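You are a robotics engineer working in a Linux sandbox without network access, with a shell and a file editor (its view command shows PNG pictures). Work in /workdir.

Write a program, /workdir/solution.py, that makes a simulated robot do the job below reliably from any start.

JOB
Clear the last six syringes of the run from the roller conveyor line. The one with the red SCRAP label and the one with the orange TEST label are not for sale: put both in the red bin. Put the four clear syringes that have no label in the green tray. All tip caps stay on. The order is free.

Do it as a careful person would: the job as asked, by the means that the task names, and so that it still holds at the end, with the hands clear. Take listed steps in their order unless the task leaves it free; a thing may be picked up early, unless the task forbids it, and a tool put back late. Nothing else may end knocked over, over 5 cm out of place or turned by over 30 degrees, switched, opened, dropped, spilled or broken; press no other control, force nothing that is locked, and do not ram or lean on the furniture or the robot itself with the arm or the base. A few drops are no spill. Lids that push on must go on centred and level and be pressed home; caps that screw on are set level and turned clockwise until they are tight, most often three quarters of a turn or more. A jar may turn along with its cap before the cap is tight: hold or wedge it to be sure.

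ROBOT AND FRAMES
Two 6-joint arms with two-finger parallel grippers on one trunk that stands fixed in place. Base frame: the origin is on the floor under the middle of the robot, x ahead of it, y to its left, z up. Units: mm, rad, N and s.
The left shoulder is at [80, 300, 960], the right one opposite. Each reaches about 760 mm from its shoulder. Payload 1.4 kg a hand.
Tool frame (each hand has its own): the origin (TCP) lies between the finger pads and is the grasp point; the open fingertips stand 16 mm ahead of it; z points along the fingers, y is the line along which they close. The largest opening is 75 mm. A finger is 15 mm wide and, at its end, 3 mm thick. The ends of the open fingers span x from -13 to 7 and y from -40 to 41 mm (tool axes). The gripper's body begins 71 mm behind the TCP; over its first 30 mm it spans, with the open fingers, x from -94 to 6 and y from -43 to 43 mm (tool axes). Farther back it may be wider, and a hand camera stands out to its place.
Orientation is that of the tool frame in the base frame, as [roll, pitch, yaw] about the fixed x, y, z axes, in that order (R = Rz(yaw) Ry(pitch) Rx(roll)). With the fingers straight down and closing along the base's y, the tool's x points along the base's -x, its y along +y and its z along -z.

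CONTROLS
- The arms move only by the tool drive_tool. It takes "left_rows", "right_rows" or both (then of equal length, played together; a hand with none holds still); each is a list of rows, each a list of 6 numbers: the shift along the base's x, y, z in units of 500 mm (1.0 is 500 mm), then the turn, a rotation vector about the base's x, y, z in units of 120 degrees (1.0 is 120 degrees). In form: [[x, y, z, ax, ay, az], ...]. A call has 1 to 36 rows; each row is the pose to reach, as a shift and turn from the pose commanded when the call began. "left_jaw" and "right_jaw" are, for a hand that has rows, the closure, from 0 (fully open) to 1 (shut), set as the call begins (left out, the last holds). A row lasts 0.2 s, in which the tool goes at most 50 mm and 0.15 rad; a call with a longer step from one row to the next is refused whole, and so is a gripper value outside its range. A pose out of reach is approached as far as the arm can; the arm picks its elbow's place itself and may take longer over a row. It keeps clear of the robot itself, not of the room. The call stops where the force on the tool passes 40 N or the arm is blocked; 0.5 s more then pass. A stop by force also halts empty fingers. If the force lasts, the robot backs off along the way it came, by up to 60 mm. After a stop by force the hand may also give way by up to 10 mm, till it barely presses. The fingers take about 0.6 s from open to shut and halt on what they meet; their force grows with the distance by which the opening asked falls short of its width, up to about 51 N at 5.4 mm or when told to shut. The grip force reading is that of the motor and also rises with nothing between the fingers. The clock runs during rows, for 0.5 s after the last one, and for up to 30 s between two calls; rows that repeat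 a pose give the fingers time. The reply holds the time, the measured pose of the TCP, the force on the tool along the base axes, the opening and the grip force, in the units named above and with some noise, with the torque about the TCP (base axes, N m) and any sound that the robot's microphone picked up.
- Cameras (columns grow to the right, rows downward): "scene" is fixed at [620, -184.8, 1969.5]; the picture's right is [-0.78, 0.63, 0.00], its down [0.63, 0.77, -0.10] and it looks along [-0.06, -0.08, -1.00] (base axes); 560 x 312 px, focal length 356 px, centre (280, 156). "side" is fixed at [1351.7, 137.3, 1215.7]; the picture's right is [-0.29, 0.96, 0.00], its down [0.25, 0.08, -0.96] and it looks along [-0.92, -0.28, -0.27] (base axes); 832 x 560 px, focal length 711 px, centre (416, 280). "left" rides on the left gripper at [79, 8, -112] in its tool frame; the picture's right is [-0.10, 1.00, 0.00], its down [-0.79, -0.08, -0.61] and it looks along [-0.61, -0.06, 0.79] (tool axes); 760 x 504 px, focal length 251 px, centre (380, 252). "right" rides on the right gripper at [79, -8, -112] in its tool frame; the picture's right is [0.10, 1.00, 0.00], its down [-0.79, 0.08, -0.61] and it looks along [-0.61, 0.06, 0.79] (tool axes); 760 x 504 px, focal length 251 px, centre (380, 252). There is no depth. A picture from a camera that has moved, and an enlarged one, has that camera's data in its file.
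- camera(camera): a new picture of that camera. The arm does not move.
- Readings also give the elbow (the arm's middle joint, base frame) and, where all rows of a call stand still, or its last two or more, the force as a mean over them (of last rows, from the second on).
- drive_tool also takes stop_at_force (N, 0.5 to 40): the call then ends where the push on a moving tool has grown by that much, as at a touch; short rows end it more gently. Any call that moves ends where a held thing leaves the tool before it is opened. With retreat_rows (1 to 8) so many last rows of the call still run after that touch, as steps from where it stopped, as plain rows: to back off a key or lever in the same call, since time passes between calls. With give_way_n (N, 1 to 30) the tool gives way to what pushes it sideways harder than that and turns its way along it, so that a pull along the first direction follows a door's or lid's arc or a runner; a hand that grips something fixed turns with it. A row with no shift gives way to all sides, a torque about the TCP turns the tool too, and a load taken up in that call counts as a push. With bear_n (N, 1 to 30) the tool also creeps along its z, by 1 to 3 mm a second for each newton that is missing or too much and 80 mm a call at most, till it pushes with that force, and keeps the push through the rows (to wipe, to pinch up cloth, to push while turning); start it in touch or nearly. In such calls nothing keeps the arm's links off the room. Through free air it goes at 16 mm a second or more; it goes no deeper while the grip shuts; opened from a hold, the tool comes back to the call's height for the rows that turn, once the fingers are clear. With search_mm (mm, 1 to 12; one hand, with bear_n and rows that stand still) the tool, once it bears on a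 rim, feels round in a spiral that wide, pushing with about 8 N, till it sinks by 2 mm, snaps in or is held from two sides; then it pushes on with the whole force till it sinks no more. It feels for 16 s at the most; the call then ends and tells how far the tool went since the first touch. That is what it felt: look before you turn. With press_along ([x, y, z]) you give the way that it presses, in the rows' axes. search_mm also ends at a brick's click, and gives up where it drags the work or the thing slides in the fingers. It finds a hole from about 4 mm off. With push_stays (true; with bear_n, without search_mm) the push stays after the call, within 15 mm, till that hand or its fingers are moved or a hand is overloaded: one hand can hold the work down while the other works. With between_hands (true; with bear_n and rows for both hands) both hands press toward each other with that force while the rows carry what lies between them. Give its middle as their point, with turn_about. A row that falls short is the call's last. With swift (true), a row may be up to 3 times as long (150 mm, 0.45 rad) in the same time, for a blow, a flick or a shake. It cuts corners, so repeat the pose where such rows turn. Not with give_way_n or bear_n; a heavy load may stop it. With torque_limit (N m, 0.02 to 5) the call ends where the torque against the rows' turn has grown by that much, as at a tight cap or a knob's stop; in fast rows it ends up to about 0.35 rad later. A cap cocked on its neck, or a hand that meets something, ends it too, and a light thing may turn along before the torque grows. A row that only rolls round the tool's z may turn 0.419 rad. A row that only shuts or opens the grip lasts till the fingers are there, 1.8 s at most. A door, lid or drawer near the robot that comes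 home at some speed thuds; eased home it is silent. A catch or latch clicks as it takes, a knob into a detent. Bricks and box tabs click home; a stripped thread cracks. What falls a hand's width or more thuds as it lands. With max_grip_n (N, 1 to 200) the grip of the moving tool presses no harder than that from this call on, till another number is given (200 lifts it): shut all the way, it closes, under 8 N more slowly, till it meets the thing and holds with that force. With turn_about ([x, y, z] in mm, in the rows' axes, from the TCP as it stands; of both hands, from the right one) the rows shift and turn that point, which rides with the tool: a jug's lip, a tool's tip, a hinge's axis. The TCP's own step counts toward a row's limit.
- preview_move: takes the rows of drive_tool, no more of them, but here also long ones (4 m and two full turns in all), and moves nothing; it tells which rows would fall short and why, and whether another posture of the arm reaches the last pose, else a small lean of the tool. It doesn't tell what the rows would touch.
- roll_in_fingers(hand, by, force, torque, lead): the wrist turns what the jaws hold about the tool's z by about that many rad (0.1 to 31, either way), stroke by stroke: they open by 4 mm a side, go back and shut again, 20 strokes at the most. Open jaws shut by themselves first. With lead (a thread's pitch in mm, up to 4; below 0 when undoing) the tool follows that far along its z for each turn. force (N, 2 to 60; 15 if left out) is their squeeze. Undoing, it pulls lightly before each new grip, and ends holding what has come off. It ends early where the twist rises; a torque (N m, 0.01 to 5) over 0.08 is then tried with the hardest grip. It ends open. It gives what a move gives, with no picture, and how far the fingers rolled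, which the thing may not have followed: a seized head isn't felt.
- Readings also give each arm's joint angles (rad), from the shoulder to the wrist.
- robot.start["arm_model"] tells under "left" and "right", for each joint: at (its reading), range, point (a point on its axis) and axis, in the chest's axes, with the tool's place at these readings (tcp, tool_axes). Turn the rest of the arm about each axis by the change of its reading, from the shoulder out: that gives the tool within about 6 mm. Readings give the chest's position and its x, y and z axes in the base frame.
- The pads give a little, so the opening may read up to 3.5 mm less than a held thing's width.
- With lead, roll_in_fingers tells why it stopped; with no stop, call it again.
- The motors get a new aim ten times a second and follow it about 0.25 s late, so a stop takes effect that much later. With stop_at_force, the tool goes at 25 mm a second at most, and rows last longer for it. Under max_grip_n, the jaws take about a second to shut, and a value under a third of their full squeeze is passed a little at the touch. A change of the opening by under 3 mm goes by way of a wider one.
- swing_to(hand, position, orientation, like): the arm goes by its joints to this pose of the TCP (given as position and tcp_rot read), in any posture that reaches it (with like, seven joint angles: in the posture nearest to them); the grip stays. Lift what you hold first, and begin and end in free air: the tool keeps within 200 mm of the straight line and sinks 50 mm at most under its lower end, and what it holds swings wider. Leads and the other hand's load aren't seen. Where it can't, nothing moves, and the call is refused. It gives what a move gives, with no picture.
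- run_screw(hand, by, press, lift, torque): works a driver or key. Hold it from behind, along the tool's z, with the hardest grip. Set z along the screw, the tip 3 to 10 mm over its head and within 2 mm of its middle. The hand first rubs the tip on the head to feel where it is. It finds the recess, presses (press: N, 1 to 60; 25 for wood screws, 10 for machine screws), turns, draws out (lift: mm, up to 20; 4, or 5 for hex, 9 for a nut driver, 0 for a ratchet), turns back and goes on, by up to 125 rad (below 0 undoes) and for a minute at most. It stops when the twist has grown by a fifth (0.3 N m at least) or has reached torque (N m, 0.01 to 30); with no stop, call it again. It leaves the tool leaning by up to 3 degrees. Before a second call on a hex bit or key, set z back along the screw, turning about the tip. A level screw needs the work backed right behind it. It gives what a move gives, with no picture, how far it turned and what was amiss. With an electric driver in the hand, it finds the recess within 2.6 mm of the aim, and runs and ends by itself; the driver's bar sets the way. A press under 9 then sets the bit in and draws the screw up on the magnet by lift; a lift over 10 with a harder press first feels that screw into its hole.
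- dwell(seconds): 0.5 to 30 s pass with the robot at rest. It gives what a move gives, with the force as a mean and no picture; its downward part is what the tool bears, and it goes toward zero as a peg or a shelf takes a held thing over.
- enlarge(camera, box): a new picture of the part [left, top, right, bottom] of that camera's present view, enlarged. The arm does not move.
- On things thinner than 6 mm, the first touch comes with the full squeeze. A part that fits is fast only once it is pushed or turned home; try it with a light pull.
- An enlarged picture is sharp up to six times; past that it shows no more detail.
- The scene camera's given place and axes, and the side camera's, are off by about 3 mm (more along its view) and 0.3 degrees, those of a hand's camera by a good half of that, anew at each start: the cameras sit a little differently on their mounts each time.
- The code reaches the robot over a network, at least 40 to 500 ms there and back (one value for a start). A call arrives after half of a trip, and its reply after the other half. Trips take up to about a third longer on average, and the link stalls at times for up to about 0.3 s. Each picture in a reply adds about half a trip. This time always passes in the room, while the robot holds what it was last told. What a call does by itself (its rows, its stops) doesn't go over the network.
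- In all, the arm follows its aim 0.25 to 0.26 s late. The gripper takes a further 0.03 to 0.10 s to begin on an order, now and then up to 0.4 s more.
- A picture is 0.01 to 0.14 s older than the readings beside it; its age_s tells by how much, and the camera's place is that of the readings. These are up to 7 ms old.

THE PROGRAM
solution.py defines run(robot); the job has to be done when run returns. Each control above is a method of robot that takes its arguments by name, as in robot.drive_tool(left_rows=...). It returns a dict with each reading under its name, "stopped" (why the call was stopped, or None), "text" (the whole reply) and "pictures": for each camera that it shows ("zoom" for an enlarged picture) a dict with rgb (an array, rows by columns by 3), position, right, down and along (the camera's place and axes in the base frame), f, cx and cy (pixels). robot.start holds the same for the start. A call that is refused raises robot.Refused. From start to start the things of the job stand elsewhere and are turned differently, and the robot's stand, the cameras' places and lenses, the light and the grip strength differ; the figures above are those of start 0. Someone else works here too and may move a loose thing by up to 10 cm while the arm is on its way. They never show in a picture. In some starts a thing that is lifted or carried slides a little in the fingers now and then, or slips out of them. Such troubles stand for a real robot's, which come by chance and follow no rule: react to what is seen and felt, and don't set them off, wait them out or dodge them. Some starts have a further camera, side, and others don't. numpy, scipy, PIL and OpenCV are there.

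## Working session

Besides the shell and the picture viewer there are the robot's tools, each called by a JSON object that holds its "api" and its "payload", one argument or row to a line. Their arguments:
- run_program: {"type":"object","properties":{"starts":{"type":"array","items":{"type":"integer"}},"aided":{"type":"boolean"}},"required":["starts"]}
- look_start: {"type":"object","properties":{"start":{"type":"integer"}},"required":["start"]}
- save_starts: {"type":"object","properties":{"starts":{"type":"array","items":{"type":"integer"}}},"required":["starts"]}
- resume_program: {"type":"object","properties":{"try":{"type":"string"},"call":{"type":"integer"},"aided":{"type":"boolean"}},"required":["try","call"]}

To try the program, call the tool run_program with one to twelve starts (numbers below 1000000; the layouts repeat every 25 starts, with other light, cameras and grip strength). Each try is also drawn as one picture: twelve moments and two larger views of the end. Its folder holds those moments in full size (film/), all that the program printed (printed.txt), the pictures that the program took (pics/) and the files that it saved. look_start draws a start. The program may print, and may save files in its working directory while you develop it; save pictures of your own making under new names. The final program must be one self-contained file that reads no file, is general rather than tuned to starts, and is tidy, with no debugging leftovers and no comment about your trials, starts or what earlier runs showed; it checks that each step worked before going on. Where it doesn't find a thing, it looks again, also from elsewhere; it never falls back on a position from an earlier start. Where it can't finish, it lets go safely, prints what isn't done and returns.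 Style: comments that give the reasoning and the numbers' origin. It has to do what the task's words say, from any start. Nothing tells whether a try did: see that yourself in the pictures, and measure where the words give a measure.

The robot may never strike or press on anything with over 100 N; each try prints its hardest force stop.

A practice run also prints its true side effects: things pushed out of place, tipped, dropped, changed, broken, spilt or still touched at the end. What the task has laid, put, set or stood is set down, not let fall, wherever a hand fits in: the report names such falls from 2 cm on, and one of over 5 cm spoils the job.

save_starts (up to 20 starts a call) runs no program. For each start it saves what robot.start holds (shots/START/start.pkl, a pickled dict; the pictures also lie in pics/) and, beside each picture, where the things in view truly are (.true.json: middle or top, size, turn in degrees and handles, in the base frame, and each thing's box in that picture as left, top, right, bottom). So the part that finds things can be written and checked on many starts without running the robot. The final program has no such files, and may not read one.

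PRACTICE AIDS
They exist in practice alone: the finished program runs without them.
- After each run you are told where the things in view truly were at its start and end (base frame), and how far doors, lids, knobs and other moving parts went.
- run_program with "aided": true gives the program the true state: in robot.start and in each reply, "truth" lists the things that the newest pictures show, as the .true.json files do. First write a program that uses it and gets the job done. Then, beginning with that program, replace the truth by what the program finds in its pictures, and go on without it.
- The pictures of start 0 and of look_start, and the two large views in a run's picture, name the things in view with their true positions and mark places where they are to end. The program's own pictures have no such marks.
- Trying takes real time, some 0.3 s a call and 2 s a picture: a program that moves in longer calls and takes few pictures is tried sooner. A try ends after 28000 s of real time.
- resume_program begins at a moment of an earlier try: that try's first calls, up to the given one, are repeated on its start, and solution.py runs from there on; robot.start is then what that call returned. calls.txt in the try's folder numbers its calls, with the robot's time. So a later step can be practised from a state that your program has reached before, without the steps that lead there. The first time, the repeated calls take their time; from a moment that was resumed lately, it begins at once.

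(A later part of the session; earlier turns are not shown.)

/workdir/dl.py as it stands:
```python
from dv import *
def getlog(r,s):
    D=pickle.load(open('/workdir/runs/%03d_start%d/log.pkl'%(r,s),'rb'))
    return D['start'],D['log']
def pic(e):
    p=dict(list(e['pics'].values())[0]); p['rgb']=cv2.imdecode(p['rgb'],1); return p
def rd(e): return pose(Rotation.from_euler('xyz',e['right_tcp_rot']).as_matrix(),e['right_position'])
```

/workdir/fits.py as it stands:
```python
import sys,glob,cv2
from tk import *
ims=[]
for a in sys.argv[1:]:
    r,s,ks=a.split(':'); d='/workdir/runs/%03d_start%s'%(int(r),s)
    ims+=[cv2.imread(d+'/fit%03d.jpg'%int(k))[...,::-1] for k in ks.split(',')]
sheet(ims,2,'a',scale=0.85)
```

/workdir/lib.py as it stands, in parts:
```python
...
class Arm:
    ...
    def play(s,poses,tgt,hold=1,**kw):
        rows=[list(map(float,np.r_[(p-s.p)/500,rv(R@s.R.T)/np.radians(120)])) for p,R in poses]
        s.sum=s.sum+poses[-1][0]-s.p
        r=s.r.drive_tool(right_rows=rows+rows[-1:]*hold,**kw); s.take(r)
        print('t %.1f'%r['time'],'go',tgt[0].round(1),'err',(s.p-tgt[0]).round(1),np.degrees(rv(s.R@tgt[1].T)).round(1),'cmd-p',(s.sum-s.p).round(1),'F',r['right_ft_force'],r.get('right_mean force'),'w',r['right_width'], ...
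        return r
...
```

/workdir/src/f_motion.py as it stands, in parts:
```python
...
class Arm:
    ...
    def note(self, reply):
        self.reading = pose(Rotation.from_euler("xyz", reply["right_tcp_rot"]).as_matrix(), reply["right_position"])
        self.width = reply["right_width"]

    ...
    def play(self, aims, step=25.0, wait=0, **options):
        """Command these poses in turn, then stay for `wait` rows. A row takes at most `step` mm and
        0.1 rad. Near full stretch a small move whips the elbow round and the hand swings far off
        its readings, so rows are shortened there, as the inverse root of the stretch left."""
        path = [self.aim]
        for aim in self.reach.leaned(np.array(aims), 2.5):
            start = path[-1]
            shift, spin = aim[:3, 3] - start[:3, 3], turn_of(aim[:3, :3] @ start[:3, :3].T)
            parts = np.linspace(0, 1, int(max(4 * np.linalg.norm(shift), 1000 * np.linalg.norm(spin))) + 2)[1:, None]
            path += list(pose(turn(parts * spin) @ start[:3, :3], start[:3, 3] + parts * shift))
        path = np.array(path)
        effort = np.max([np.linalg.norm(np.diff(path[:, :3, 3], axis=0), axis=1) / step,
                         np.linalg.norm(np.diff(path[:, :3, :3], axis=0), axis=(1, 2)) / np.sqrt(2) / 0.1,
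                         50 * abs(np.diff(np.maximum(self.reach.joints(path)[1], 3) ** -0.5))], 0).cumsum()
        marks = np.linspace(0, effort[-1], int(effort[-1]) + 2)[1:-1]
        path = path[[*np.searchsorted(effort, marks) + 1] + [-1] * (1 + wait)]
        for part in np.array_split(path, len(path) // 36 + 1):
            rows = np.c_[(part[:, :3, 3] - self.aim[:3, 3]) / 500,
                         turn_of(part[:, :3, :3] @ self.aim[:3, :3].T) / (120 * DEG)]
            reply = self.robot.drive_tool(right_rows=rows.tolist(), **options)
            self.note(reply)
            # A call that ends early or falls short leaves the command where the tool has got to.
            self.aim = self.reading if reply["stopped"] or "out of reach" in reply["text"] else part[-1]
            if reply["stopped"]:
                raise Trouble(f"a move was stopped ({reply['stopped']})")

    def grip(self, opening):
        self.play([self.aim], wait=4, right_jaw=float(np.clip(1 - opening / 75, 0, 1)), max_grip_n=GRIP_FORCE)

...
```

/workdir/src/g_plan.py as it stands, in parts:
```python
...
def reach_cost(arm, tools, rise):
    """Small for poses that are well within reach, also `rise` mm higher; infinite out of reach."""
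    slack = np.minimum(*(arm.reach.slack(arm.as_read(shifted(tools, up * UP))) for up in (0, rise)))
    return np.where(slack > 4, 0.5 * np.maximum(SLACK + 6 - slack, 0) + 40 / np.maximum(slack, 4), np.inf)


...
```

{"api": "run_program", "payload": {
  "starts": [25,26,27,30,32,34,38,47]
}}

```text
start 25: the program ran to its end; ended at 398 s after 383 calls; force stops 0; side effects: syringe on the floor; syringe on the floor; syringe/cap on the floor; syringe on the floor; syringe/cap on the floor; tray was pushed out of place; picture: runs/011_start25/film.png
truly, at the start (base frame, mm): syringe middle [770.0, -316.0, 890.0], turned 45.0 degrees; syringe tray middle [683.0, -89.0, 872.0], turned 115.0 degrees; syringe middle [680.0, -405.0, 890.0], turned 45.0 degrees; syringe middle [634.0, -450.0, 890.0], turned 45.0 degrees; syringe middle [589.0, -495.0, 890.0], turned 45.0 degrees; test syringe middle [722.0, -357.0, 890.0], turned -135.0 degrees; reject bin middle [573.0, 42.0, 897.0], turned 135.0 degrees; scrap syringe middle [542.0, -537.0, 890.0], turned -135.0 degrees; sponge middle [530.0, 219.0, 876.0]; tip cap middle [543.0, -448.0, 891.0], turned 45.0 degrees; tip cap middle [495.0, -490.0, 890.0], turned -135.0 degrees; tip cap middle [587.0, -403.0, 891.0], turned 45.0 degrees; tip cap middle [633.0, -359.0, 891.0], turned 45.0 degrees; roller chain middle [641.0, -434.0, 879.0], slid to -0.0 (shut -4.0, open 36.0); tip cap middle [675.0, -311.0, 890.0], turned -135.0 degrees; syringe plunger middle [604.0, -510.0, 890.0], slid to 0.0 (shut 0.0, open 66.0)
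truly, at the end (base frame, mm): syringe middle [770.0, -316.0, 890.0], turned 45.0 degrees; syringe tray middle [262.0, -320.0, 10.0], turned -176.0 degrees; syringe middle [243.0, -102.0, 43.0], turned -82.0 degrees; syringe middle [254.0, -160.0, 11.0], turned -93.0 degrees; syringe middle [173.0, -188.0, 16.0], turned 40.0 degrees; test syringe middle [560.0, 80.0, 875.0], turned -63.0 degrees; reject bin middle [545.0, 71.0, 897.0], turned 116.0 degrees; scrap syringe middle [542.0, -537.0, 890.0], turned -135.0 degrees; sponge middle [530.0, 219.0, 876.0]; tip cap middle [501.0, 50.0, 872.0], turned -63.0 degrees; syringe plunger middle [579.0, 89.0, 876.0], slid to -0.0 (shut 0.0, open 66.0); kitchen scale middle [746.0, 350.0, 869.0], turned 135.0 degrees; tip cap middle [495.0, -490.0, 890.0], turned -135.0 degrees; syringe plunger middle [557.0, -552.0, 890.0], slid to 0.0 (shut 0.0, open 66.0); batch card middle [760.0, 60.0, 860.0], turned 139.0 degrees; conveyor emergency stop middle [822.0, 197.0, 951.0], slid to 0.0 (shut 0.0, open 8.0)
truly, parts that move: roller chain slides from -4 (shut) to 36 (open) mm: -0 at the start, -0 to -0 on the way, -0 at the end; syringe plunger slides from 0 (shut) to 66 (open) mm: 0 at the start, 0 to 0 on the way, 0 at the end; conveyor emergency stop slides from 0 (shut) to 8 (open) mm: 0 at the start, 0 to 0 on the way, 0 at the end; speed dial turns from 0 (shut) to 100 (open) degrees: 50 at the start, 50 to 50 on the way, 50 at the end
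Looking again, since the conveyor does not look as expected.
Looking again, since a syringe is not where it was.
Looking again, since the conveyor, the tray or the bin was not found.
Looking again, since the conveyor, the tray or the bin was not found.
Looking again, since the conveyor, the tray or the bin was not found.
Looking again, since the conveyor, the tray or the bin was not found.
Looking again, since the conveyor, the tray or the bin was not found.
317.6 CALL 282 None 222.4]
right joints allow a turn about the tool's z of: [2.094, -2.094]
chest position: [0.2, -0.3, 960.0]
chest axes: [[1.0, 0.0, 0.0], [0.0, 1.0, 0.0], [0.0, 0.0, 1.0]]
heard: thud, thud, thud, thud
Looking again, since the conveyor, the tray or the bin was not found.
Looking again, since the conveyor, the tray or the bin was not found.
Looking again, since the conveyor, the tray or the bin was not found.
Looking again, since the conveyor, the tray or the bin was not found.
Looking again, since the conveyor, the tray or the bin was not found.
NOT DONE: 2 of 4 syringes seen in the green tray.
NOT DONE: 1 of 2 syringes seen in the red bin.

start 26: the program ran to its end; ended at 239 s after 180 calls; force stops 0; side effects: none; picture: runs/011_start26/film.png
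truly, at the start (base frame, mm): syringe middle [521.0, -568.0, 890.0], turned 0.0 degrees; syringe tray middle [636.0, -345.0, 870.0], turned 179.0 degrees; syringe middle [394.0, -567.0, 890.0], turned 0.0 degrees; syringe middle [331.0, -566.0, 890.0], turned 0.0 degrees; syringe middle [267.0, -567.0, 890.0], turned 0.0 degrees; test syringe middle [458.0, -563.0, 890.0], turned 180.0 degrees; reject bin middle [635.0, -175.0, 897.0], turned 90.0 degrees; scrap syringe middle [204.0, -563.0, 890.0], turned 180.0 degrees; syringe plunger middle [204.0, -584.0, 890.0], slid to -0.0 (shut 0.0, open 66.0); tip cap middle [203.0, -497.0, 890.0], turned 180.0 degrees; syringe plunger middle [267.0, -588.0, 890.0], slid to 0.0 (shut 0.0, open 66.0); tip cap middle [267.0, -501.0, 891.0], turned 0.0 degrees; syringe plunger middle [331.0, -587.0, 890.0], slid to 0.0 (shut 0.0, open 66.0); tip cap middle [331.0, -500.0, 891.0], turned 0.0 degrees; roller chain middle [346.0, -560.0, 879.0], slid to -0.0 (shut -4.0, open 36.0); syringe plunger middle [394.0, -588.0, 890.0], slid to -0.0 (shut 0.0, open 66.0)
truly, at the end (base frame, mm): syringe middle [649.0, -335.0, 875.0], turned 178.0 degrees; syringe tray middle [630.0, -345.0, 870.0], turned 178.0 degrees; syringe middle [615.0, -331.0, 875.0], turned 160.0 degrees; syringe middle [583.0, -352.0, 875.0], turned -5.0 degrees; syringe middle [684.0, -338.0, 875.0], turned 178.0 degrees; test syringe middle [650.0, -162.0, 875.0], turned -87.0 degrees; reject bin middle [635.0, -175.0, 897.0], turned 90.0 degrees; scrap syringe middle [637.0, -131.0, 875.0], turned -89.0 degrees; tip cap middle [571.0, -132.0, 872.0], turned -89.0 degrees; tip cap middle [584.0, -164.0, 872.0], turned -87.0 degrees; tip cap middle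 [586.0, -286.0, 872.0], turned -5.0 degrees; roller chain middle [346.0, -560.0, 879.0], slid to -0.0 (shut -4.0, open 36.0); syringe plunger middle [582.0, -373.0, 876.0], slid to -0.0 (shut 0.0, open 66.0); syringe plunger middle [616.0, -310.0, 876.0], slid to 0.0 (shut 0.0, open 66.0); syringe plunger middle [658.0, -131.0, 876.0], slid to -0.0 (shut 0.0, open 66.0); syringe plunger middle [650.0, -314.0, 876.0], slid to -0.0 (shut 0.0, open 66.0)
truly, parts that move: syringe plunger slides from 0 (shut) to 66 (open) mm: -0 at the start, -0 to -0 on the way, -0 at the end; roller chain slides from -4 (shut) to 36 (open) mm: -0 at the start, -0 to -0 on the way, -0 at the end; conveyor emergency stop slides from 0 (shut) to 8 (open) mm: 0 at the start, 0 to 0 on the way, 0 at the end; speed dial turns from 0 (shut) to 100 (open) degrees: 50 at the start, 50 to 50 on the way, 50 at the end
Done: 4 of 4 syringes seen in the green tray.
Done: 2 of 2 syringes seen in the red bin.

start 27: the program ran to its end; ended at 243 s after 183 calls; force stops 0; side effects: none; picture: runs/011_start27/film.png
truly, at the start (base frame, mm): syringe middle [471.0, -568.0, 890.0], turned 0.0 degrees; syringe tray middle [585.0, -330.0, 870.0], turned 90.0 degrees; syringe middle [344.0, -567.0, 890.0], turned 0.0 degrees; syringe middle [281.0, -566.0, 890.0], turned 0.0 degrees; syringe middle [217.0, -567.0, 890.0], turned 0.0 degrees; test syringe middle [408.0, -563.0, 890.0], turned 180.0 degrees; reject bin middle [570.0, -168.0, 897.0], turned 79.0 degrees; scrap syringe middle [154.0, -563.0, 890.0], turned 180.0 degrees; syringe plunger middle [154.0, -584.0, 890.0], slid to -0.0 (shut 0.0, open 66.0); tip cap middle [153.0, -497.0, 890.0], turned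 180.0 degrees; syringe plunger middle [217.0, -588.0, 890.0], slid to 0.0 (shut 0.0, open 66.0); tip cap middle [217.0, -501.0, 891.0], turned 0.0 degrees; syringe plunger middle [281.0, -587.0, 890.0], slid to 0.0 (shut 0.0, open 66.0); tip cap middle [281.0, -500.0, 891.0], turned 0.0 degrees; roller chain middle [296.0, -560.0, 879.0], slid to -0.0 (shut -4.0, open 36.0); syringe plunger middle [344.0, -588.0, 890.0], slid to -0.0 (shut 0.0, open 66.0)
truly, at the end (base frame, mm): syringe middle [592.0, -374.0, 875.0], turned 98.0 degrees; syringe tray middle [576.0, -326.0, 870.0], turned 95.0 degrees; syringe middle [586.0, -346.0, 875.0], turned 93.0 degrees; syringe middle [579.0, -276.0, 875.0], turned 94.0 degrees; syringe middle [584.0, -305.0, 875.0], turned 97.0 degrees; test syringe middle [573.0, -175.0, 875.0], turned -97.0 degrees; reject bin middle [570.0, -167.0, 897.0], turned 79.0 degrees; scrap syringe middle [589.0, -145.0, 875.0], turned -102.0 degrees; tip cap middle [509.0, -161.0, 872.0], turned -97.0 degrees; tip cap middle [514.0, -282.0, 872.0], turned 94.0 degrees; tip cap middle [525.0, -132.0, 872.0], turned -102.0 degrees; tip cap middle [518.0, -313.0, 872.0], turned 97.0 degrees; tip cap middle [520.0, -351.0, 872.0], turned 93.0 degrees; tip cap middle [527.0, -382.0, 872.0], turned 98.0 degrees; syringe plunger middle [593.0, -180.0, 876.0], slid to -0.0 (shut 0.0, open 66.0); syringe plunger middle [600.0, -275.0, 876.0], slid to -0.0 (shut 0.0, open 66.0)
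truly, parts that move: syringe plunger slides from 0 (shut) to 66 (open) mm: -0 at the start, -0 to -0 on the way, -0 at the end; roller chain slides from -4 (shut) to 36 (open) mm: -0 at the start, -0 to -0 on the way, -0 at the end; speed dial turns from 0 (shut) to 100 (open) degrees: 50 at the start, 50 to 50 on the way, 50 at the end; conveyor emergency stop slides from 0 (shut) to 8 (open) mm: 0 at the start, 0 to 0 on the way, 0 at the end
Done: 4 of 4 syringes seen in the green tray.
Done: 2 of 2 syringes seen in the red bin.

start 30: the program ran to its end; ended at 261 s after 275 calls; force stops 0; side effects: syringe on the floor; syringe/cap on the floor; tray was pushed out of place; tray was dropped, not set down; picture: runs/011_start30/film.png
truly, at the start (base frame, mm): syringe middle [521.0, -568.0, 890.0], turned 0.0 degrees; syringe tray middle [608.0, -349.0, 870.0], turned -97.0 degrees; syringe middle [394.0, -567.0, 890.0], turned 0.0 degrees; syringe middle [331.0, -566.0, 890.0], turned 0.0 degrees; syringe middle [267.0, -567.0, 890.0], turned 0.0 degrees; test syringe middle [458.0, -563.0, 890.0], turned 180.0 degrees; reject bin middle [635.0, -175.0, 897.0], turned 90.0 degrees; scrap syringe middle [204.0, -563.0, 890.0], turned 180.0 degrees; syringe plunger middle [204.0, -584.0, 890.0], slid to -0.0 (shut 0.0, open 66.0); tip cap middle [203.0, -497.0, 890.0], turned 180.0 degrees; syringe plunger middle [267.0, -588.0, 890.0], slid to 0.0 (shut 0.0, open 66.0); tip cap middle [267.0, -501.0, 891.0], turned 0.0 degrees; syringe plunger middle [331.0, -587.0, 890.0], slid to 0.0 (shut 0.0, open 66.0); tip cap middle [331.0, -500.0, 891.0], turned 0.0 degrees; roller chain middle [346.0, -560.0, 879.0], slid to -0.0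 (shut -4.0, open 36.0); syringe plunger middle [394.0, -588.0, 890.0], slid to -0.0 (shut 0.0, open 66.0)
truly, at the end (base frame, mm): syringe middle [-104.0, -1330.0, 11.0], turned 166.0 degrees; syringe tray middle [211.0, -499.0, 905.0], turned -129.0 degrees; syringe middle [394.0, -567.0, 890.0], turned 0.0 degrees; syringe middle [330.0, -567.0, 890.0], turned 0.0 degrees; syringe middle [267.0, -572.0, 891.0], turned 1.0 degrees; test syringe middle [458.0, -563.0, 890.0], turned 180.0 degrees; reject bin middle [630.0, -148.0, 897.0], turned 78.0 degrees; scrap syringe middle [205.0, -569.0, 892.0], turned -179.0 degrees; syringe plunger middle [205.0, -590.0, 893.0], slid to -0.0 (shut 0.0, open 66.0); syringe plunger middle [267.0, -593.0, 891.0], slid to 0.0 (shut 0.0, open 66.0); tip cap middle [267.0, -506.0, 890.0], turned 1.0 degrees; tip cap middle [203.0, -503.0, 889.0], turned -179.0 degrees; syringe plunger middle [330.0, -588.0, 890.0], slid to 0.0 (shut 0.0, open 66.0); tip cap middle [331.0, -501.0, 890.0], turned 0.0 degrees; roller chain middle [346.0, -560.0, 879.0], slid to -0.0 (shut -4.0, open 36.0); syringe plunger middle [394.0, -588.0, 890.0], slid to 0.0 (shut 0.0, open 66.0)
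truly, parts that move: syringe plunger slides from 0 (shut) to 66 (open) mm: -0 at the start, -0 to -0 on the way, 0 at the end; roller chain slides from -4 (shut) to 36 (open) mm: -0 at the start, -0 to -0 on the way, -0 at the end
Looking again, since the conveyor, the tray or the bin was not found.
Looking again, since the conveyor, the tray or the bin was not found.
Looking again, since the conveyor, the tray or the bin was not found.
Looking again, since the conveyor, the tray or the bin was not found.
134.7 CALL 126 None .8, -351.1, 1220.7]
right joints allow a turn about the tool's z of: [2.094, -2.094]
chest position: [0.3, 0.0, 960.1]
chest axes: [[1.0, 0.0, 0.0], [0.0, 1.0, 0.0], [0.0, 0.0, 1.0]]
heard: thud, thud
135.5 CALL 127 None .9, -347.0, 1218.0]
right joints allow a turn about the tool's z of: [2.094, -2.094]
chest position: [0.3, 0.0, 960.1]
chest axes: [[1.0, 0.0, 0.0], [0.0, 1.0, 0.0], [0.0, 0.0, 1.0]]
heard: thud, thud
Looking again, since the barrel is not between the fingers.
Looking again, since the conveyor, the tray or the bin was not found.
Looking again, since the conveyor, the tray or the bin was not found.
Looking again, since the conveyor, the tray or the bin was not found.
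Looking again, since the conveyor, the tray or the bin was not found.
Looking again, since the conveyor, the tray or the bin was not found.
NOT DONE: 0 of 4 syringes seen in the green tray.
NOT DONE: 0 of 2 syringes seen in the red bin.

start 32: the program ran to its end; ended at 241 s after 182 calls; force stops 0; side effects: none; picture: runs/011_start32/film.png
truly, at the start (base frame, mm): syringe middle [471.0, -568.0, 890.0], turned 0.0 degrees; syringe tray middle [585.0, -330.0, 870.0], turned 90.0 degrees; syringe middle [344.0, -567.0, 890.0], turned 0.0 degrees; syringe middle [281.0, -566.0, 890.0], turned 0.0 degrees; syringe middle [217.0, -567.0, 890.0], turned 0.0 degrees; test syringe middle [408.0, -563.0, 890.0], turned 180.0 degrees; reject bin middle [567.0, -170.0, 897.0], turned 98.0 degrees; scrap syringe middle [154.0, -563.0, 890.0], turned 180.0 degrees; tip cap middle [153.0, -497.0, 890.0], turned 180.0 degrees; syringe plunger middle [154.0, -584.0, 890.0], slid to -0.0 (shut 0.0, open 66.0); tip cap middle [217.0, -501.0, 891.0], turned 0.0 degrees; syringe plunger middle [217.0, -588.0, 890.0], slid to 0.0 (shut 0.0, open 66.0); tip cap middle [281.0, -500.0, 891.0], turned 0.0 degrees; syringe plunger middle [281.0, -587.0, 890.0], slid to 0.0 (shut 0.0, open 66.0); roller chain middle [296.0, -560.0, 879.0], slid to -0.0 (shut -4.0, open 36.0); tip cap middle [344.0, -501.0, 891.0], turned 0.0 degrees
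truly, at the end (base frame, mm): syringe middle [596.0, -382.0, 875.0], turned 91.0 degrees; syringe tray middle [585.0, -331.0, 870.0], turned 90.0 degrees; syringe middle [595.0, -347.0, 875.0], turned 88.0 degrees; syringe middle [595.0, -311.0, 875.0], turned -85.0 degrees; syringe middle [595.0, -279.0, 875.0], turned 92.0 degrees; test syringe middle [572.0, -169.0, 875.0], turned -80.0 degrees; reject bin middle [566.0, -167.0, 897.0], turned 98.0 degrees; scrap syringe middle [577.0, -135.0, 875.0], turned -84.0 degrees; tip cap middle [506.0, -176.0, 872.0], turned -80.0 degrees; tip cap middle [512.0, -141.0, 872.0], turned -84.0 degrees; tip cap middle [529.0, -280.0, 872.0], turned 92.0 degrees; tip cap middle [529.0, -312.0, 872.0], turned -85.0 degrees; tip cap middle [529.0, -347.0, 872.0], turned 88.0 degrees; tip cap middle [530.0, -381.0, 872.0], turned 91.0 degrees; syringe plunger middle [593.0, -166.0, 876.0], slid to -0.0 (shut 0.0, open 66.0); roller chain middle [296.0, -560.0, 879.0], slid to -0.0 (shut -4.0, open 36.0)
truly, parts that move: syringe plunger slides from 0 (shut) to 66 (open) mm: -0 at the start, -0 to -0 on the way, -0 at the end; roller chain slides from -4 (shut) to 36 (open) mm: -0 at the start, -0 to -0 on the way, -0 at the end; speed dial turns from 0 (shut) to 100 (open) degrees: 50 at the start, 50 to 50 on the way, 50 at the end; conveyor emergency stop slides from 0 (shut) to 8 (open) mm: 0 at the start, 0 to 0 on the way, 0 at the end
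Done: 4 of 4 syringes seen in the green tray.
Done: 2 of 2 syringes seen in the red bin.

start 34: the program ran to its end; ended at 369 s after 372 calls; force stops 0; side effects: tray tipped; syringe on the floor; syringe/cap on the floor; syringe on the floor; syringe/cap on the floor; syringe on the floor; picture: runs/011_start34/film.png
truly, at the start (base frame, mm): syringe middle [521.0, -618.0, 890.0], turned 0.0 degrees; syringe tray middle [619.0, -377.0, 870.0], turned -109.0 degrees; syringe middle [394.0, -617.0, 890.0], turned 0.0 degrees; syringe middle [331.0, -616.0, 890.0], turned 0.0 degrees; syringe middle [267.0, -617.0, 890.0], turned 0.0 degrees; test syringe middle [458.0, -613.0, 890.0], turned 180.0 degrees; reject bin middle [599.0, -142.0, 897.0], turned -176.0 degrees; scrap syringe middle [204.0, -613.0, 890.0], turned 180.0 degrees; tip cap middle [203.0, -547.0, 890.0], turned 180.0 degrees; syringe plunger middle [204.0, -634.0, 890.0], slid to -0.0 (shut 0.0, open 66.0); tip cap middle [267.0, -551.0, 891.0], turned 0.0 degrees; syringe plunger middle [267.0, -638.0, 890.0], slid to 0.0 (shut 0.0, open 66.0); tip cap middle [331.0, -550.0, 891.0], turned 0.0 degrees; syringe plunger middle [331.0, -637.0, 890.0], slid to 0.0 (shut 0.0, open 66.0); roller chain middle [346.0, -610.0, 879.0], slid to -0.0 (shut -4.0, open 36.0); tip cap middle [394.0, -551.0, 891.0], turned 0.0 degrees
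truly, at the end (base frame, mm): syringe middle [512.0, 9.0, 11.0], turned -179.0 degrees; syringe tray middle [145.0, -228.0, 41.0], turned -145.0 degrees; syringe middle [584.0, -107.0, 11.0], turned -127.0 degrees; syringe middle [447.0, -495.0, 11.0], turned -76.0 degrees; syringe middle [267.0, -617.0, 890.0], turned 0.0 degrees; test syringe middle [639.0, -120.0, 875.0], turned 4.0 degrees; reject bin middle [598.0, -138.0, 897.0], turned -177.0 degrees; scrap syringe middle [204.0, -613.0, 890.0], turned -180.0 degrees; tip cap middle [267.0, -551.0, 890.0], turned 0.0 degrees; syringe plunger middle [267.0, -638.0, 890.0], slid to 0.0 (shut 0.0, open 66.0); tip cap middle [204.0, -547.0, 890.0], turned 180.0 degrees; syringe plunger middle [204.0, -634.0, 890.0], slid to 0.0 (shut 0.0, open 66.0); roller chain middle [346.0, -610.0, 879.0], slid to -0.0 (shut -4.0, open 36.0)
truly, parts that move: syringe plunger slides from 0 (shut) to 66 (open) mm: -0 at the start, -0 to -0 on the way, 0 at the end; roller chain slides from -4 (shut) to 36 (open) mm: -0 at the start, -0 to -0 on the way, -0 at the end; conveyor emergency stop slides from 0 (shut) to 8 (open) mm: 0 at the start, 0 to 0 on the way, 0 at the end; speed dial turns from 0 (shut) to 100 (open) degrees: 50 at the start, 50 to 50 on the way, 50 at the end
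Looking again, since the conveyor does not look as expected.
Looking again, since the conveyor, the tray or the bin was not found.
Looking again, since the conveyor, the tray or the bin was not found.
228.7 CALL 189 None 218.7]
right joints allow a turn about the tool's z of: [2.269, -1.92]
chest position: [-0.0, -0.2, 960.0]
chest axes: [[1.0, 0.0, 0.0], [0.0, 1.0, 0.0], [0.0, 0.0, 1.0]]
heard: thud, thud, thud, thud
Looking again, since the conveyor, the tray or the bin was not found.
Looking again, since the conveyor, the tray or the bin was not found.
Looking again, since the conveyor, the tray or the bin was not found.
Looking again, since the conveyor, the tray or the bin was not found.
Looking again, since the conveyor, the tray or the bin was not found.
Looking again, since the conveyor, the tray or the bin was not found.
Looking again, since the conveyor, the tray or the bin was not found.
Looking again, since the conveyor, the tray or the bin was not found.
NOT DONE: 2 of 4 syringes seen in the green tray.
NOT DONE: 1 of 2 syringes seen in the red bin.

start 38: the program ran to its end; ended at 403 s after 372 calls; force stops 0; side effects: test syringe/cap came off; test syringe was let fall 3 cm into its place; picture: runs/011_start38/film.png
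truly, at the start (base frame, mm): syringe middle [770.0, -316.0, 890.0], turned 45.0 degrees; syringe tray middle [659.0, -92.0, 870.0], turned 135.0 degrees; syringe middle [680.0, -405.0, 890.0], turned 45.0 degrees; syringe middle [634.0, -450.0, 890.0], turned 45.0 degrees; syringe middle [589.0, -495.0, 890.0], turned 45.0 degrees; test syringe middle [722.0, -357.0, 890.0], turned -135.0 degrees; reject bin middle [497.0, 47.0, 897.0], turned -145.0 degrees; scrap syringe middle [542.0, -537.0, 890.0], turned -135.0 degrees; sponge middle [530.0, 219.0, 876.0]; tip cap middle [543.0, -448.0, 891.0], turned 45.0 degrees; tip cap middle [495.0, -490.0, 890.0], turned -135.0 degrees; tip cap middle [587.0, -403.0, 891.0], turned 45.0 degrees; tip cap middle [633.0, -359.0, 891.0], turned 45.0 degrees; roller chain middle [641.0, -434.0, 879.0], slid to -0.0 (shut -4.0, open 36.0); tip cap middle [675.0, -311.0, 890.0], turned -135.0 degrees; syringe plunger middle [604.0, -510.0, 890.0], slid to 0.0 (shut 0.0, open 66.0)
truly, at the end (base frame, mm): syringe middle [683.0, -52.0, 875.0], turned 134.0 degrees; syringe tray middle [685.0, -75.0, 870.0], turned 134.0 degrees; syringe middle [659.0, -33.0, 875.0], turned 132.0 degrees; syringe middle [708.0, -79.0, 875.0], turned 130.0 degrees; syringe middle [731.0, -99.0, 875.0], turned 136.0 degrees; test syringe middle [515.0, 86.0, 875.0], turned 64.0 degrees; reject bin middle [500.0, 47.0, 897.0], turned -140.0 degrees; scrap syringe middle [487.0, 12.0, 875.0], turned -144.0 degrees; sponge middle [530.0, 219.0, 876.0]; syringe plunger middle [497.0, 99.0, 876.0], slid to 0.5 (shut 0.0, open 66.0); tip cap middle [446.0, 63.0, 872.0], turned -144.0 degrees; tip cap middle [570.0, 47.0, 871.0], turned -140.0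 degrees; syringe plunger middle [501.0, -4.0, 876.0], slid to -0.0 (shut 0.0, open 66.0); kitchen scale middle [746.0, 350.0, 869.0], turned 135.0 degrees; tip cap middle [612.0, -78.0, 872.0], turned 132.0 degrees; syringe plunger middle [675.0, -18.0, 876.0], slid to 0.0 (shut 0.0, open 66.0)
truly, parts that move: roller chain slides from -4 (shut) to 36 (open) mm: -0 at the start, -0 to -0 on the way, -0 at the end; syringe plunger slides from 0 (shut) to 66 (open) mm: 0 at the start, 0 to 0.5 on the way, 0 at the end; conveyor emergency stop slides from 0 (shut) to 8 (open) mm: 0 at the start, 0 to 0 on the way, 0 at the end; speed dial turns from 0 (shut) to 100 (open) degrees: 50 at the start, 50 to 50 on the way, 50 at the end; kitchen scale tare button slides from 0 (shut) to 2 (open) mm: -0 at the start, -0 to -0 on the way, -0 at the end
 39.4 CALL 32 None , -186.5, 1118.7]
right joints allow a turn about the tool's z of: [0.873, -0.175]
chest position: [-0.0, -0.0, 959.9]
chest axes: [[1.0, 0.0, 0.0001], [0.0, 1.0, 0.0], [-0.0001, 0.0, 1.0]]
heard: pop
Looking again, since a syringe is not where it was.
Looking again, since a syringe is not where it was.
Looking again, since a syringe is not where it was.
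Looking again, since the fingers cannot get at a syringe.
Looking again, since the fingers cannot get at a syringe.
Looking again, since the fingers cannot get at a syringe.
Looking again, since the fingers cannot get at a syringe.
Looking again, since the fingers cannot get at a syringe.
Done: 4 of 4 syringes seen in the green tray.
Done: 2 of 2 syringes seen in the red bin.

start 47: the program ran to its end; ended at 242 s after 183 calls; force stops 0; side effects: none; picture: runs/011_start47/film.png
truly, at the start (base frame, mm): syringe middle [521.0, -568.0, 890.0], turned 0.0 degrees; syringe tray middle [600.0, -331.0, 870.0], turned -168.0 degrees; syringe middle [394.0, -567.0, 890.0], turned 0.0 degrees; syringe middle [331.0, -566.0, 890.0], turned 0.0 degrees; syringe middle [267.0, -567.0, 890.0], turned 0.0 degrees; test syringe middle [458.0, -563.0, 890.0], turned 180.0 degrees; reject bin middle [586.0, -118.0, 897.0], turned -175.0 degrees; scrap syringe middle [204.0, -563.0, 890.0], turned 180.0 degrees; tip cap middle [203.0, -497.0, 890.0], turned 180.0 degrees; syringe plunger middle [204.0, -584.0, 890.0], slid to -0.0 (shut 0.0, open 66.0); tip cap middle [267.0, -501.0, 891.0], turned 0.0 degrees; syringe plunger middle [267.0, -588.0, 890.0], slid to 0.0 (shut 0.0, open 66.0); tip cap middle [331.0, -500.0, 891.0], turned 0.0 degrees; syringe plunger middle [331.0, -587.0, 890.0], slid to 0.0 (shut 0.0, open 66.0); roller chain middle [346.0, -560.0, 879.0], slid to -0.0 (shut -4.0, open 36.0); tip cap middle [394.0, -501.0, 891.0], turned 0.0 degrees
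truly, at the end (base frame, mm): syringe middle [548.0, -354.0, 875.0], turned 15.0 degrees; syringe tray middle [593.0, -333.0, 870.0], turned -168.0 degrees; syringe middle [584.0, -343.0, 875.0], turned 8.0 degrees; syringe middle [644.0, -311.0, 875.0], turned -173.0 degrees; syringe middle [610.0, -318.0, 875.0], turned -168.0 degrees; test syringe middle [629.0, -99.0, 875.0], turned 6.0 degrees; reject bin middle [586.0, -118.0, 897.0], turned -175.0 degrees; scrap syringe middle [599.0, -102.0, 875.0], turned 14.0 degrees; tip cap middle [532.0, -290.0, 872.0], turned 15.0 degrees; tip cap middle [570.0, -278.0, 872.0], turned 8.0 degrees; syringe plunger middle [553.0, -375.0, 876.0], slid to -0.0 (shut 0.0, open 66.0); roller chain middle [346.0, -560.0, 879.0], slid to -0.0 (shut -4.0, open 36.0); syringe plunger middle [593.0, -82.0, 876.0], slid to -0.0 (shut 0.0, open 66.0); syringe plunger middle [606.0, -298.0, 876.0], slid to 0.0 (shut 0.0, open 66.0); tip cap middle [617.0, -166.0, 872.0], turned 14.0 degrees; syringe plunger middle [589.0, -363.0, 876.0], slid to 0.0 (shut 0.0, open 66.0)
truly, parts that move: syringe plunger slides from 0 (shut) to 66 (open) mm: -0 at the start, -0 to -0 on the way, 0 at the end; roller chain slides from -4 (shut) to 36 (open) mm: -0 at the start, -0 to -0 on the way, -0 at the end; conveyor emergency stop slides from 0 (shut) to 8 (open) mm: 0 at the start, 0 to 0 on the way, 0 at the end; speed dial turns from 0 (shut) to 100 (open) degrees: 50 at the start, 50 to 50 on the way, 50 at the end
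Done: 4 of 4 syringes seen in the green tray.
Done: 2 of 2 syringes seen in the red bin.
```

```bash
cd /workdir; grep -v spot runs/011_start30/notes.txt | cut -c1-130 | head -70
```

```text
  0.0  fit 0 find_mount 0.82 0.61 [-0.1 -0.3 -0.6] [0. 0. 0.]
  3.6  fit - find_box 0.76 0.59
  3.6  fit - find_box 0.53 0.43
  3.6  fit - find_line 0.57 0.54
  3.6  fit - find_line 0.53 0.51
  3.6  fit - find_line 0.41 0.33
  3.6 survey 6 [(613.0, -351.0, 173), (640.0, -178.0, 0)]
  3.6 --- [ 529. -555.  890.] False
 13.4  fit 1 sight* 0.81 0.21 [-6.5 -3.8 -1.3] [-0.3 -0.9 -2.8]
 13.4  fit 2 sight_syringe* 0.82 0.22 [-0.  -0.9  0. ] [0. 0. 0.]
 13.4 label False 0.0
 13.4 grasp [-62. -45.   0.] 7.0 38.0
 16.0  fit 3 sight* 0.65 0.10 [-0.3  0.4  0.1] [-0.3  0.   0. ]
 16.0  fit 4 sight_syringe* 0.83 0.22 [ 0. -0.  0.] [0. 0. 0.]
 18.7 pressed [ 0.8 -0.9  1.5]
 21.1 shut 17.0 [ 0.1 -1.7  0.1]
 22.7  fit 5 sight_load 0.98 0.95 [ 0.1 -1.8  0.3] [ 1.1 -0.   1.1]
 22.7 release 5 [0.  0.  4.6] [  2. -47.  -0.] 124.0
 28.1  fit 6 sight* 0.78 0.51 [ 5.1  7.  -2.7] [2.6 1.2 0.6]
 28.1  fit 7 sight_load 0.43 0.32 [-0.7  0.3 -0.2] [ 0.1  0.5 -0.1]
 28.1 release 5 [0.  0.  4.6] [  2. -47.  -0.] 115.0
 29.6  fit 8 sight* 0.81 0.57 [-2.2  0.5 -0.2] [-0.3 -0.3 -0.2]
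 29.6  fit 9 sight_load 0.70 0.23 [ 0.7  0.  -0.3] [ 0.   0.2 -0.1]
 29.6 release 5 [0.  0.  4.5] [  3. -48.  -0.] 120.0
 33.4 down [ 0.3  0.4 -0.9]
 41.0  fit - find_box 0.03 0.01
 41.0  fit - find_box 0.55 0.41
 44.1  fit - find_box 0.04 0.01
 48.1  fit 10 overviews* 0.72 0.31 [ 0.8 -0.9  2.8] [-3.4 -0.2  1.4]
 48.1  fit 11 find_box 0.17 0.03 [-7.   0.5  0. ] [ 0.   0.  -1.7]
 51.7  fit 12 overviews* 0.82 0.54 [-3.  -3.4  1.2] [ 1.9 -0.6 -2.3]
 51.7  fit 13 find_box 0.08 0.01 [3.2 2.6 0. ] [  0.    0.  -11.6]
 55.3  fit 14 overviews* 0.31 0.09 [-1.9 -0.4  3.5] [ 1.4 -0.6  1.4]
 55.3  fit 15 find_box 0.10 0.12 [-2.6  4.9  0. ] [ 0.   0.  -2.3]
 55.3 TROUBLE the conveyor, the tray or the bin was not found
 67.2  fit - find_box 0.03 0.00
 67.2  fit - find_box 0.54 0.41
 70.4  fit - find_box 0.04 0.01
 74.0  fit 16 overviews* 0.86 0.48 [ 2.9 -0.5  2.8] [-1.3  1.1  1.8]
 74.0  fit 17 find_box 0.19 0.03 [-2.  -2.5  0. ] [0.  0.  1.1]
 77.5  fit 18 overviews* 0.81 0.55 [-2.8 -0.  -1.4] [ 0.7 -1.6 -1.6]
 77.5  fit 19 find_box 0.12 0.02 [-10.6 -14.8   0. ] [ 0.   0.  10.4]
 81.1  fit 20 overviews* 0.31 0.09 [-6.2  2.5  3. ] [ 0.6 -1.7  1.5]
 81.1  fit 21 find_box 0.10 0.04 [-2.9  2.8  0. ] [0.  0.  1.2]
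 81.1 TROUBLE the conveyor, the tray or the bin was not found
 93.0  fit - find_box 0.03 0.00
 93.0  fit - find_box 0.54 0.41
 96.1  fit - find_box 0.03 0.01
100.1  fit 22 overviews* 0.81 0.36 [2.9 0.2 1.9] [-0.8 -0.2  0.8]
100.1  fit 23 find_box 0.24 0.06 [-4.2  1.4  0. ] [ 0.   0.  -1.3]
103.8  fit 24 overviews* 0.83 0.63 [-2.9  0.9 -2.2] [ 0.6 -0.4 -0.9]
103.8  fit 25 find_box 0.14 0.02 [-10.2 -11.7   0. ] [ 0.   0.  14.3]
107.5  fit 26 overviews* 0.32 0.09 [ 5.4 -0.4  1.1] [1.3 1.6 0.8]
107.5  fit 27 find_box 0.09 0.06 [1.2 7.  0. ] [0.  0.  0.7]
107.5 TROUBLE the conveyor, the tray or the bin was not found
119.5  fit - find_box 0.03 0.01
119.5  fit - find_box 0.53 0.40
122.6  fit - find_box 0.03 0.00
125.9  fit 28 overviews* 0.83 0.42 [3.3 0.2 2.1] [-1.1  0.2  1.2]
125.9  fit 29 find_box 0.21 0.04 [-5.6  7.6  0. ] [ 0.   0.  -2.1]
128.9  fit 30 overviews* 0.82 0.60 [-3.3 -1.1 -2.2] [ 0.6 -0.9 -1.2]
128.9  fit 31 find_box 0.10 0.03 [-7.8 -7.4  0. ] [0.  0.  9.9]
132.5  fit 32 overviews* 0.33 0.10 [ 4.4 -1.3  1.3] [1.9 1.4 0.9]
132.5  fit 33 find_box 0.08 0.04 [-2.1  3.   0. ] [0.  0.  0.5]
132.5 TROUBLE the conveyor, the tray or the bin was not found
134.7 CALL 126 None .8, -351.1, 1220.7]
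right joints allow a turn about the tool's z of: [2.094, -2.094]
chest position: [0.3, 0.0, 960.1]
chest axes: [[1.0, 0.0, 0.0], [0.0, 1.0, 0.0], [0.0, 0.0, 1.0]]
heard: thud, thud
```

View /workdir/runs/011_start30/film.png

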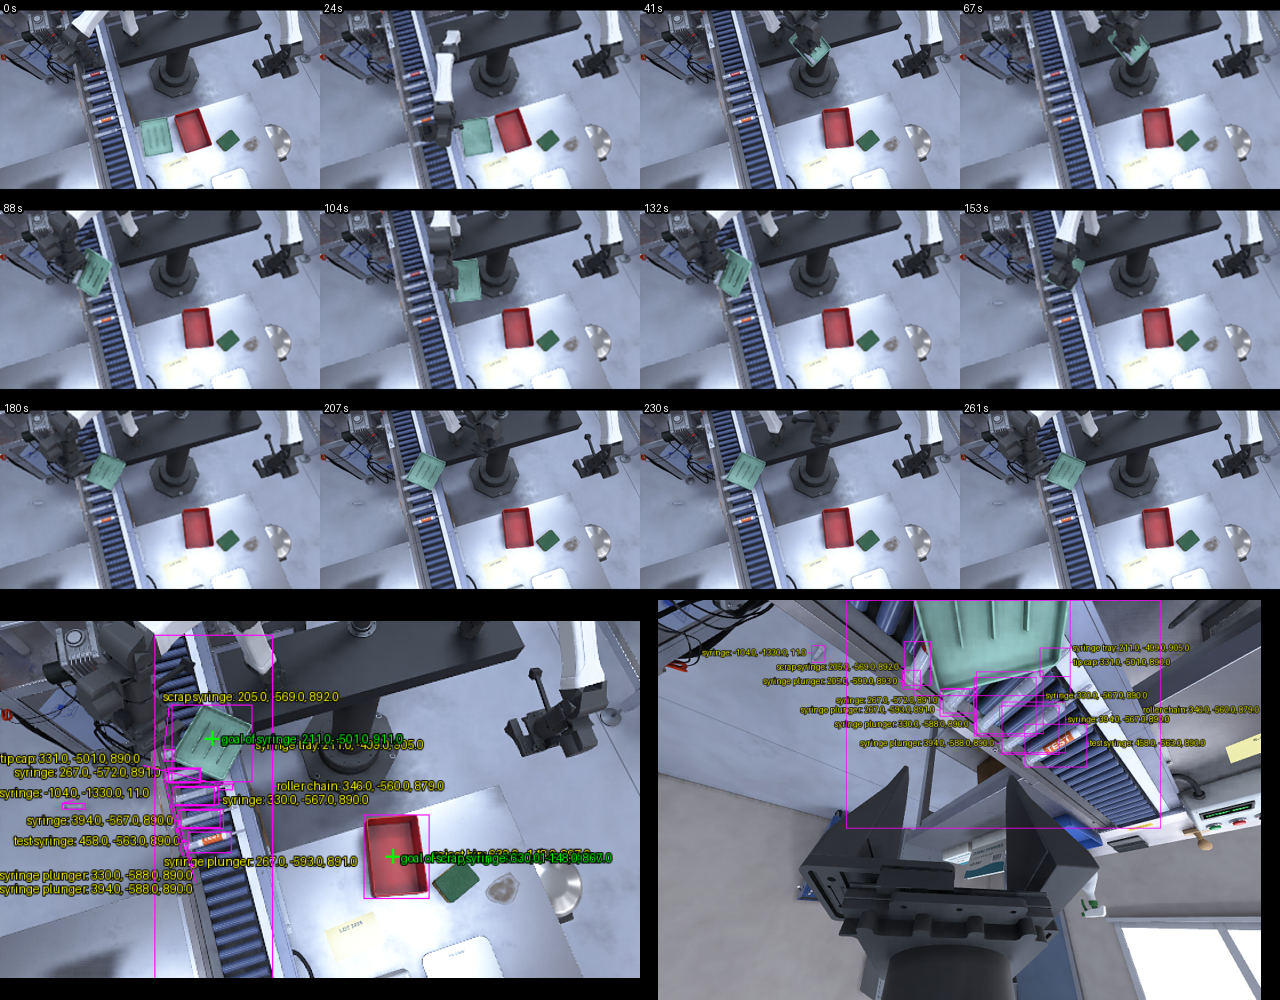

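```bash
cd /workdir; cat > calls.py <<'E'
from dl import *
r,s,a,b=map(int,sys.argv[1:5]); st,L=getlog(r,s)
for e in L[a-1:b]:
    if e['name']=='drive_tool':
        T=rd(e); print(e['n'],'%.1f'%e['time'],len(e['kw']['right_rows']),'rows',{k:round(v,2) for k,v in e['kw'].items() if k=='right_jaw'},np.round(e['right_position'],1),'w',e['right_width'],'g',e['right_finger_force'],'F',e['right_ft_force'],e['stopped'] or '', e['text'][e['text'].find('heard'):] if 'heard' in e['text'] else '', 'REACH' if 'out of reach' in e['text'] else '')
    elif e['name']=='camera': print(e['n'],e['kw'])
E
python calls.py 11 30 16 32; python fits.py 11:30:8,9,10,3
```

```text
16 {'camera': 'right'}
17 17.4 3 rows {} [ 522.  -553.1  912.1] w 34.5 g 0.1 F [1.4, 0.4, 2.0]   
18 18.7 3 rows {} [ 522.8 -553.6  904.8] w 34.6 g 1.0 F [4.2, 0.0, 6.0]   
19 21.1 5 rows {'right_jaw': 1.0} [ 522.1 -554.4  903.4] w 17.0 g 26.5 F [1.7, 1.3, 3.7]   
20 22.7 5 rows {} [ 522.  -553.4  946.5] w 17.0 g 26.7 F [1.5, 0.0, -0.1]   
21 {'camera': 'right'}
22 24.1 3 rows {} [ 567.1 -552.7  948.4] w 17.0 g 26.2 F [-2.3, 0.1, 0.9]   
23 28.1 17 rows {} [ 592.7 -407.1  969.8] w 17.0 g 25.7 F [8.8, -2.2, 1.2]   
24 {'camera': 'right'}
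25 29.6 3 rows {} [ 597.4 -401.3  928.4] w 17.0 g 26.4 F [-4.4, -0.1, 0.4]   
26 {'camera': 'right'}
27 31.0 3 rows {} [ 594.7 -394.5  911.1] w 17.0 g 25.8 F [1.7, -1.0, 1.8]   
28 32.2 3 rows {} [ 596.4 -395.2  898.1] w 17.0 g 26.3 F [-0.6, 0.0, 1.5]   
29 33.4 3 rows {} [ 595.6 -396.4  886.8] w 17.0 g 26.5 F [-2.6, 1.4, 2.1]   
30 35.2 5 rows {'right_jaw': 0.64} [ 595.7 -396.4  886.6] w 25.6 g 0.0 F [-0.3, 0.1, 1.6]   
31 36.8 5 rows {} [ 592.4 -396.4  922.9] w 25.6 g 0.0 F [5.5, -0.9, -1.9]   
32 41.0 18 rows {} [ 236.9 -197.8 1011.4] w 25.6 g 0.0 F [-1.2, -2.9, -4.1]   
```

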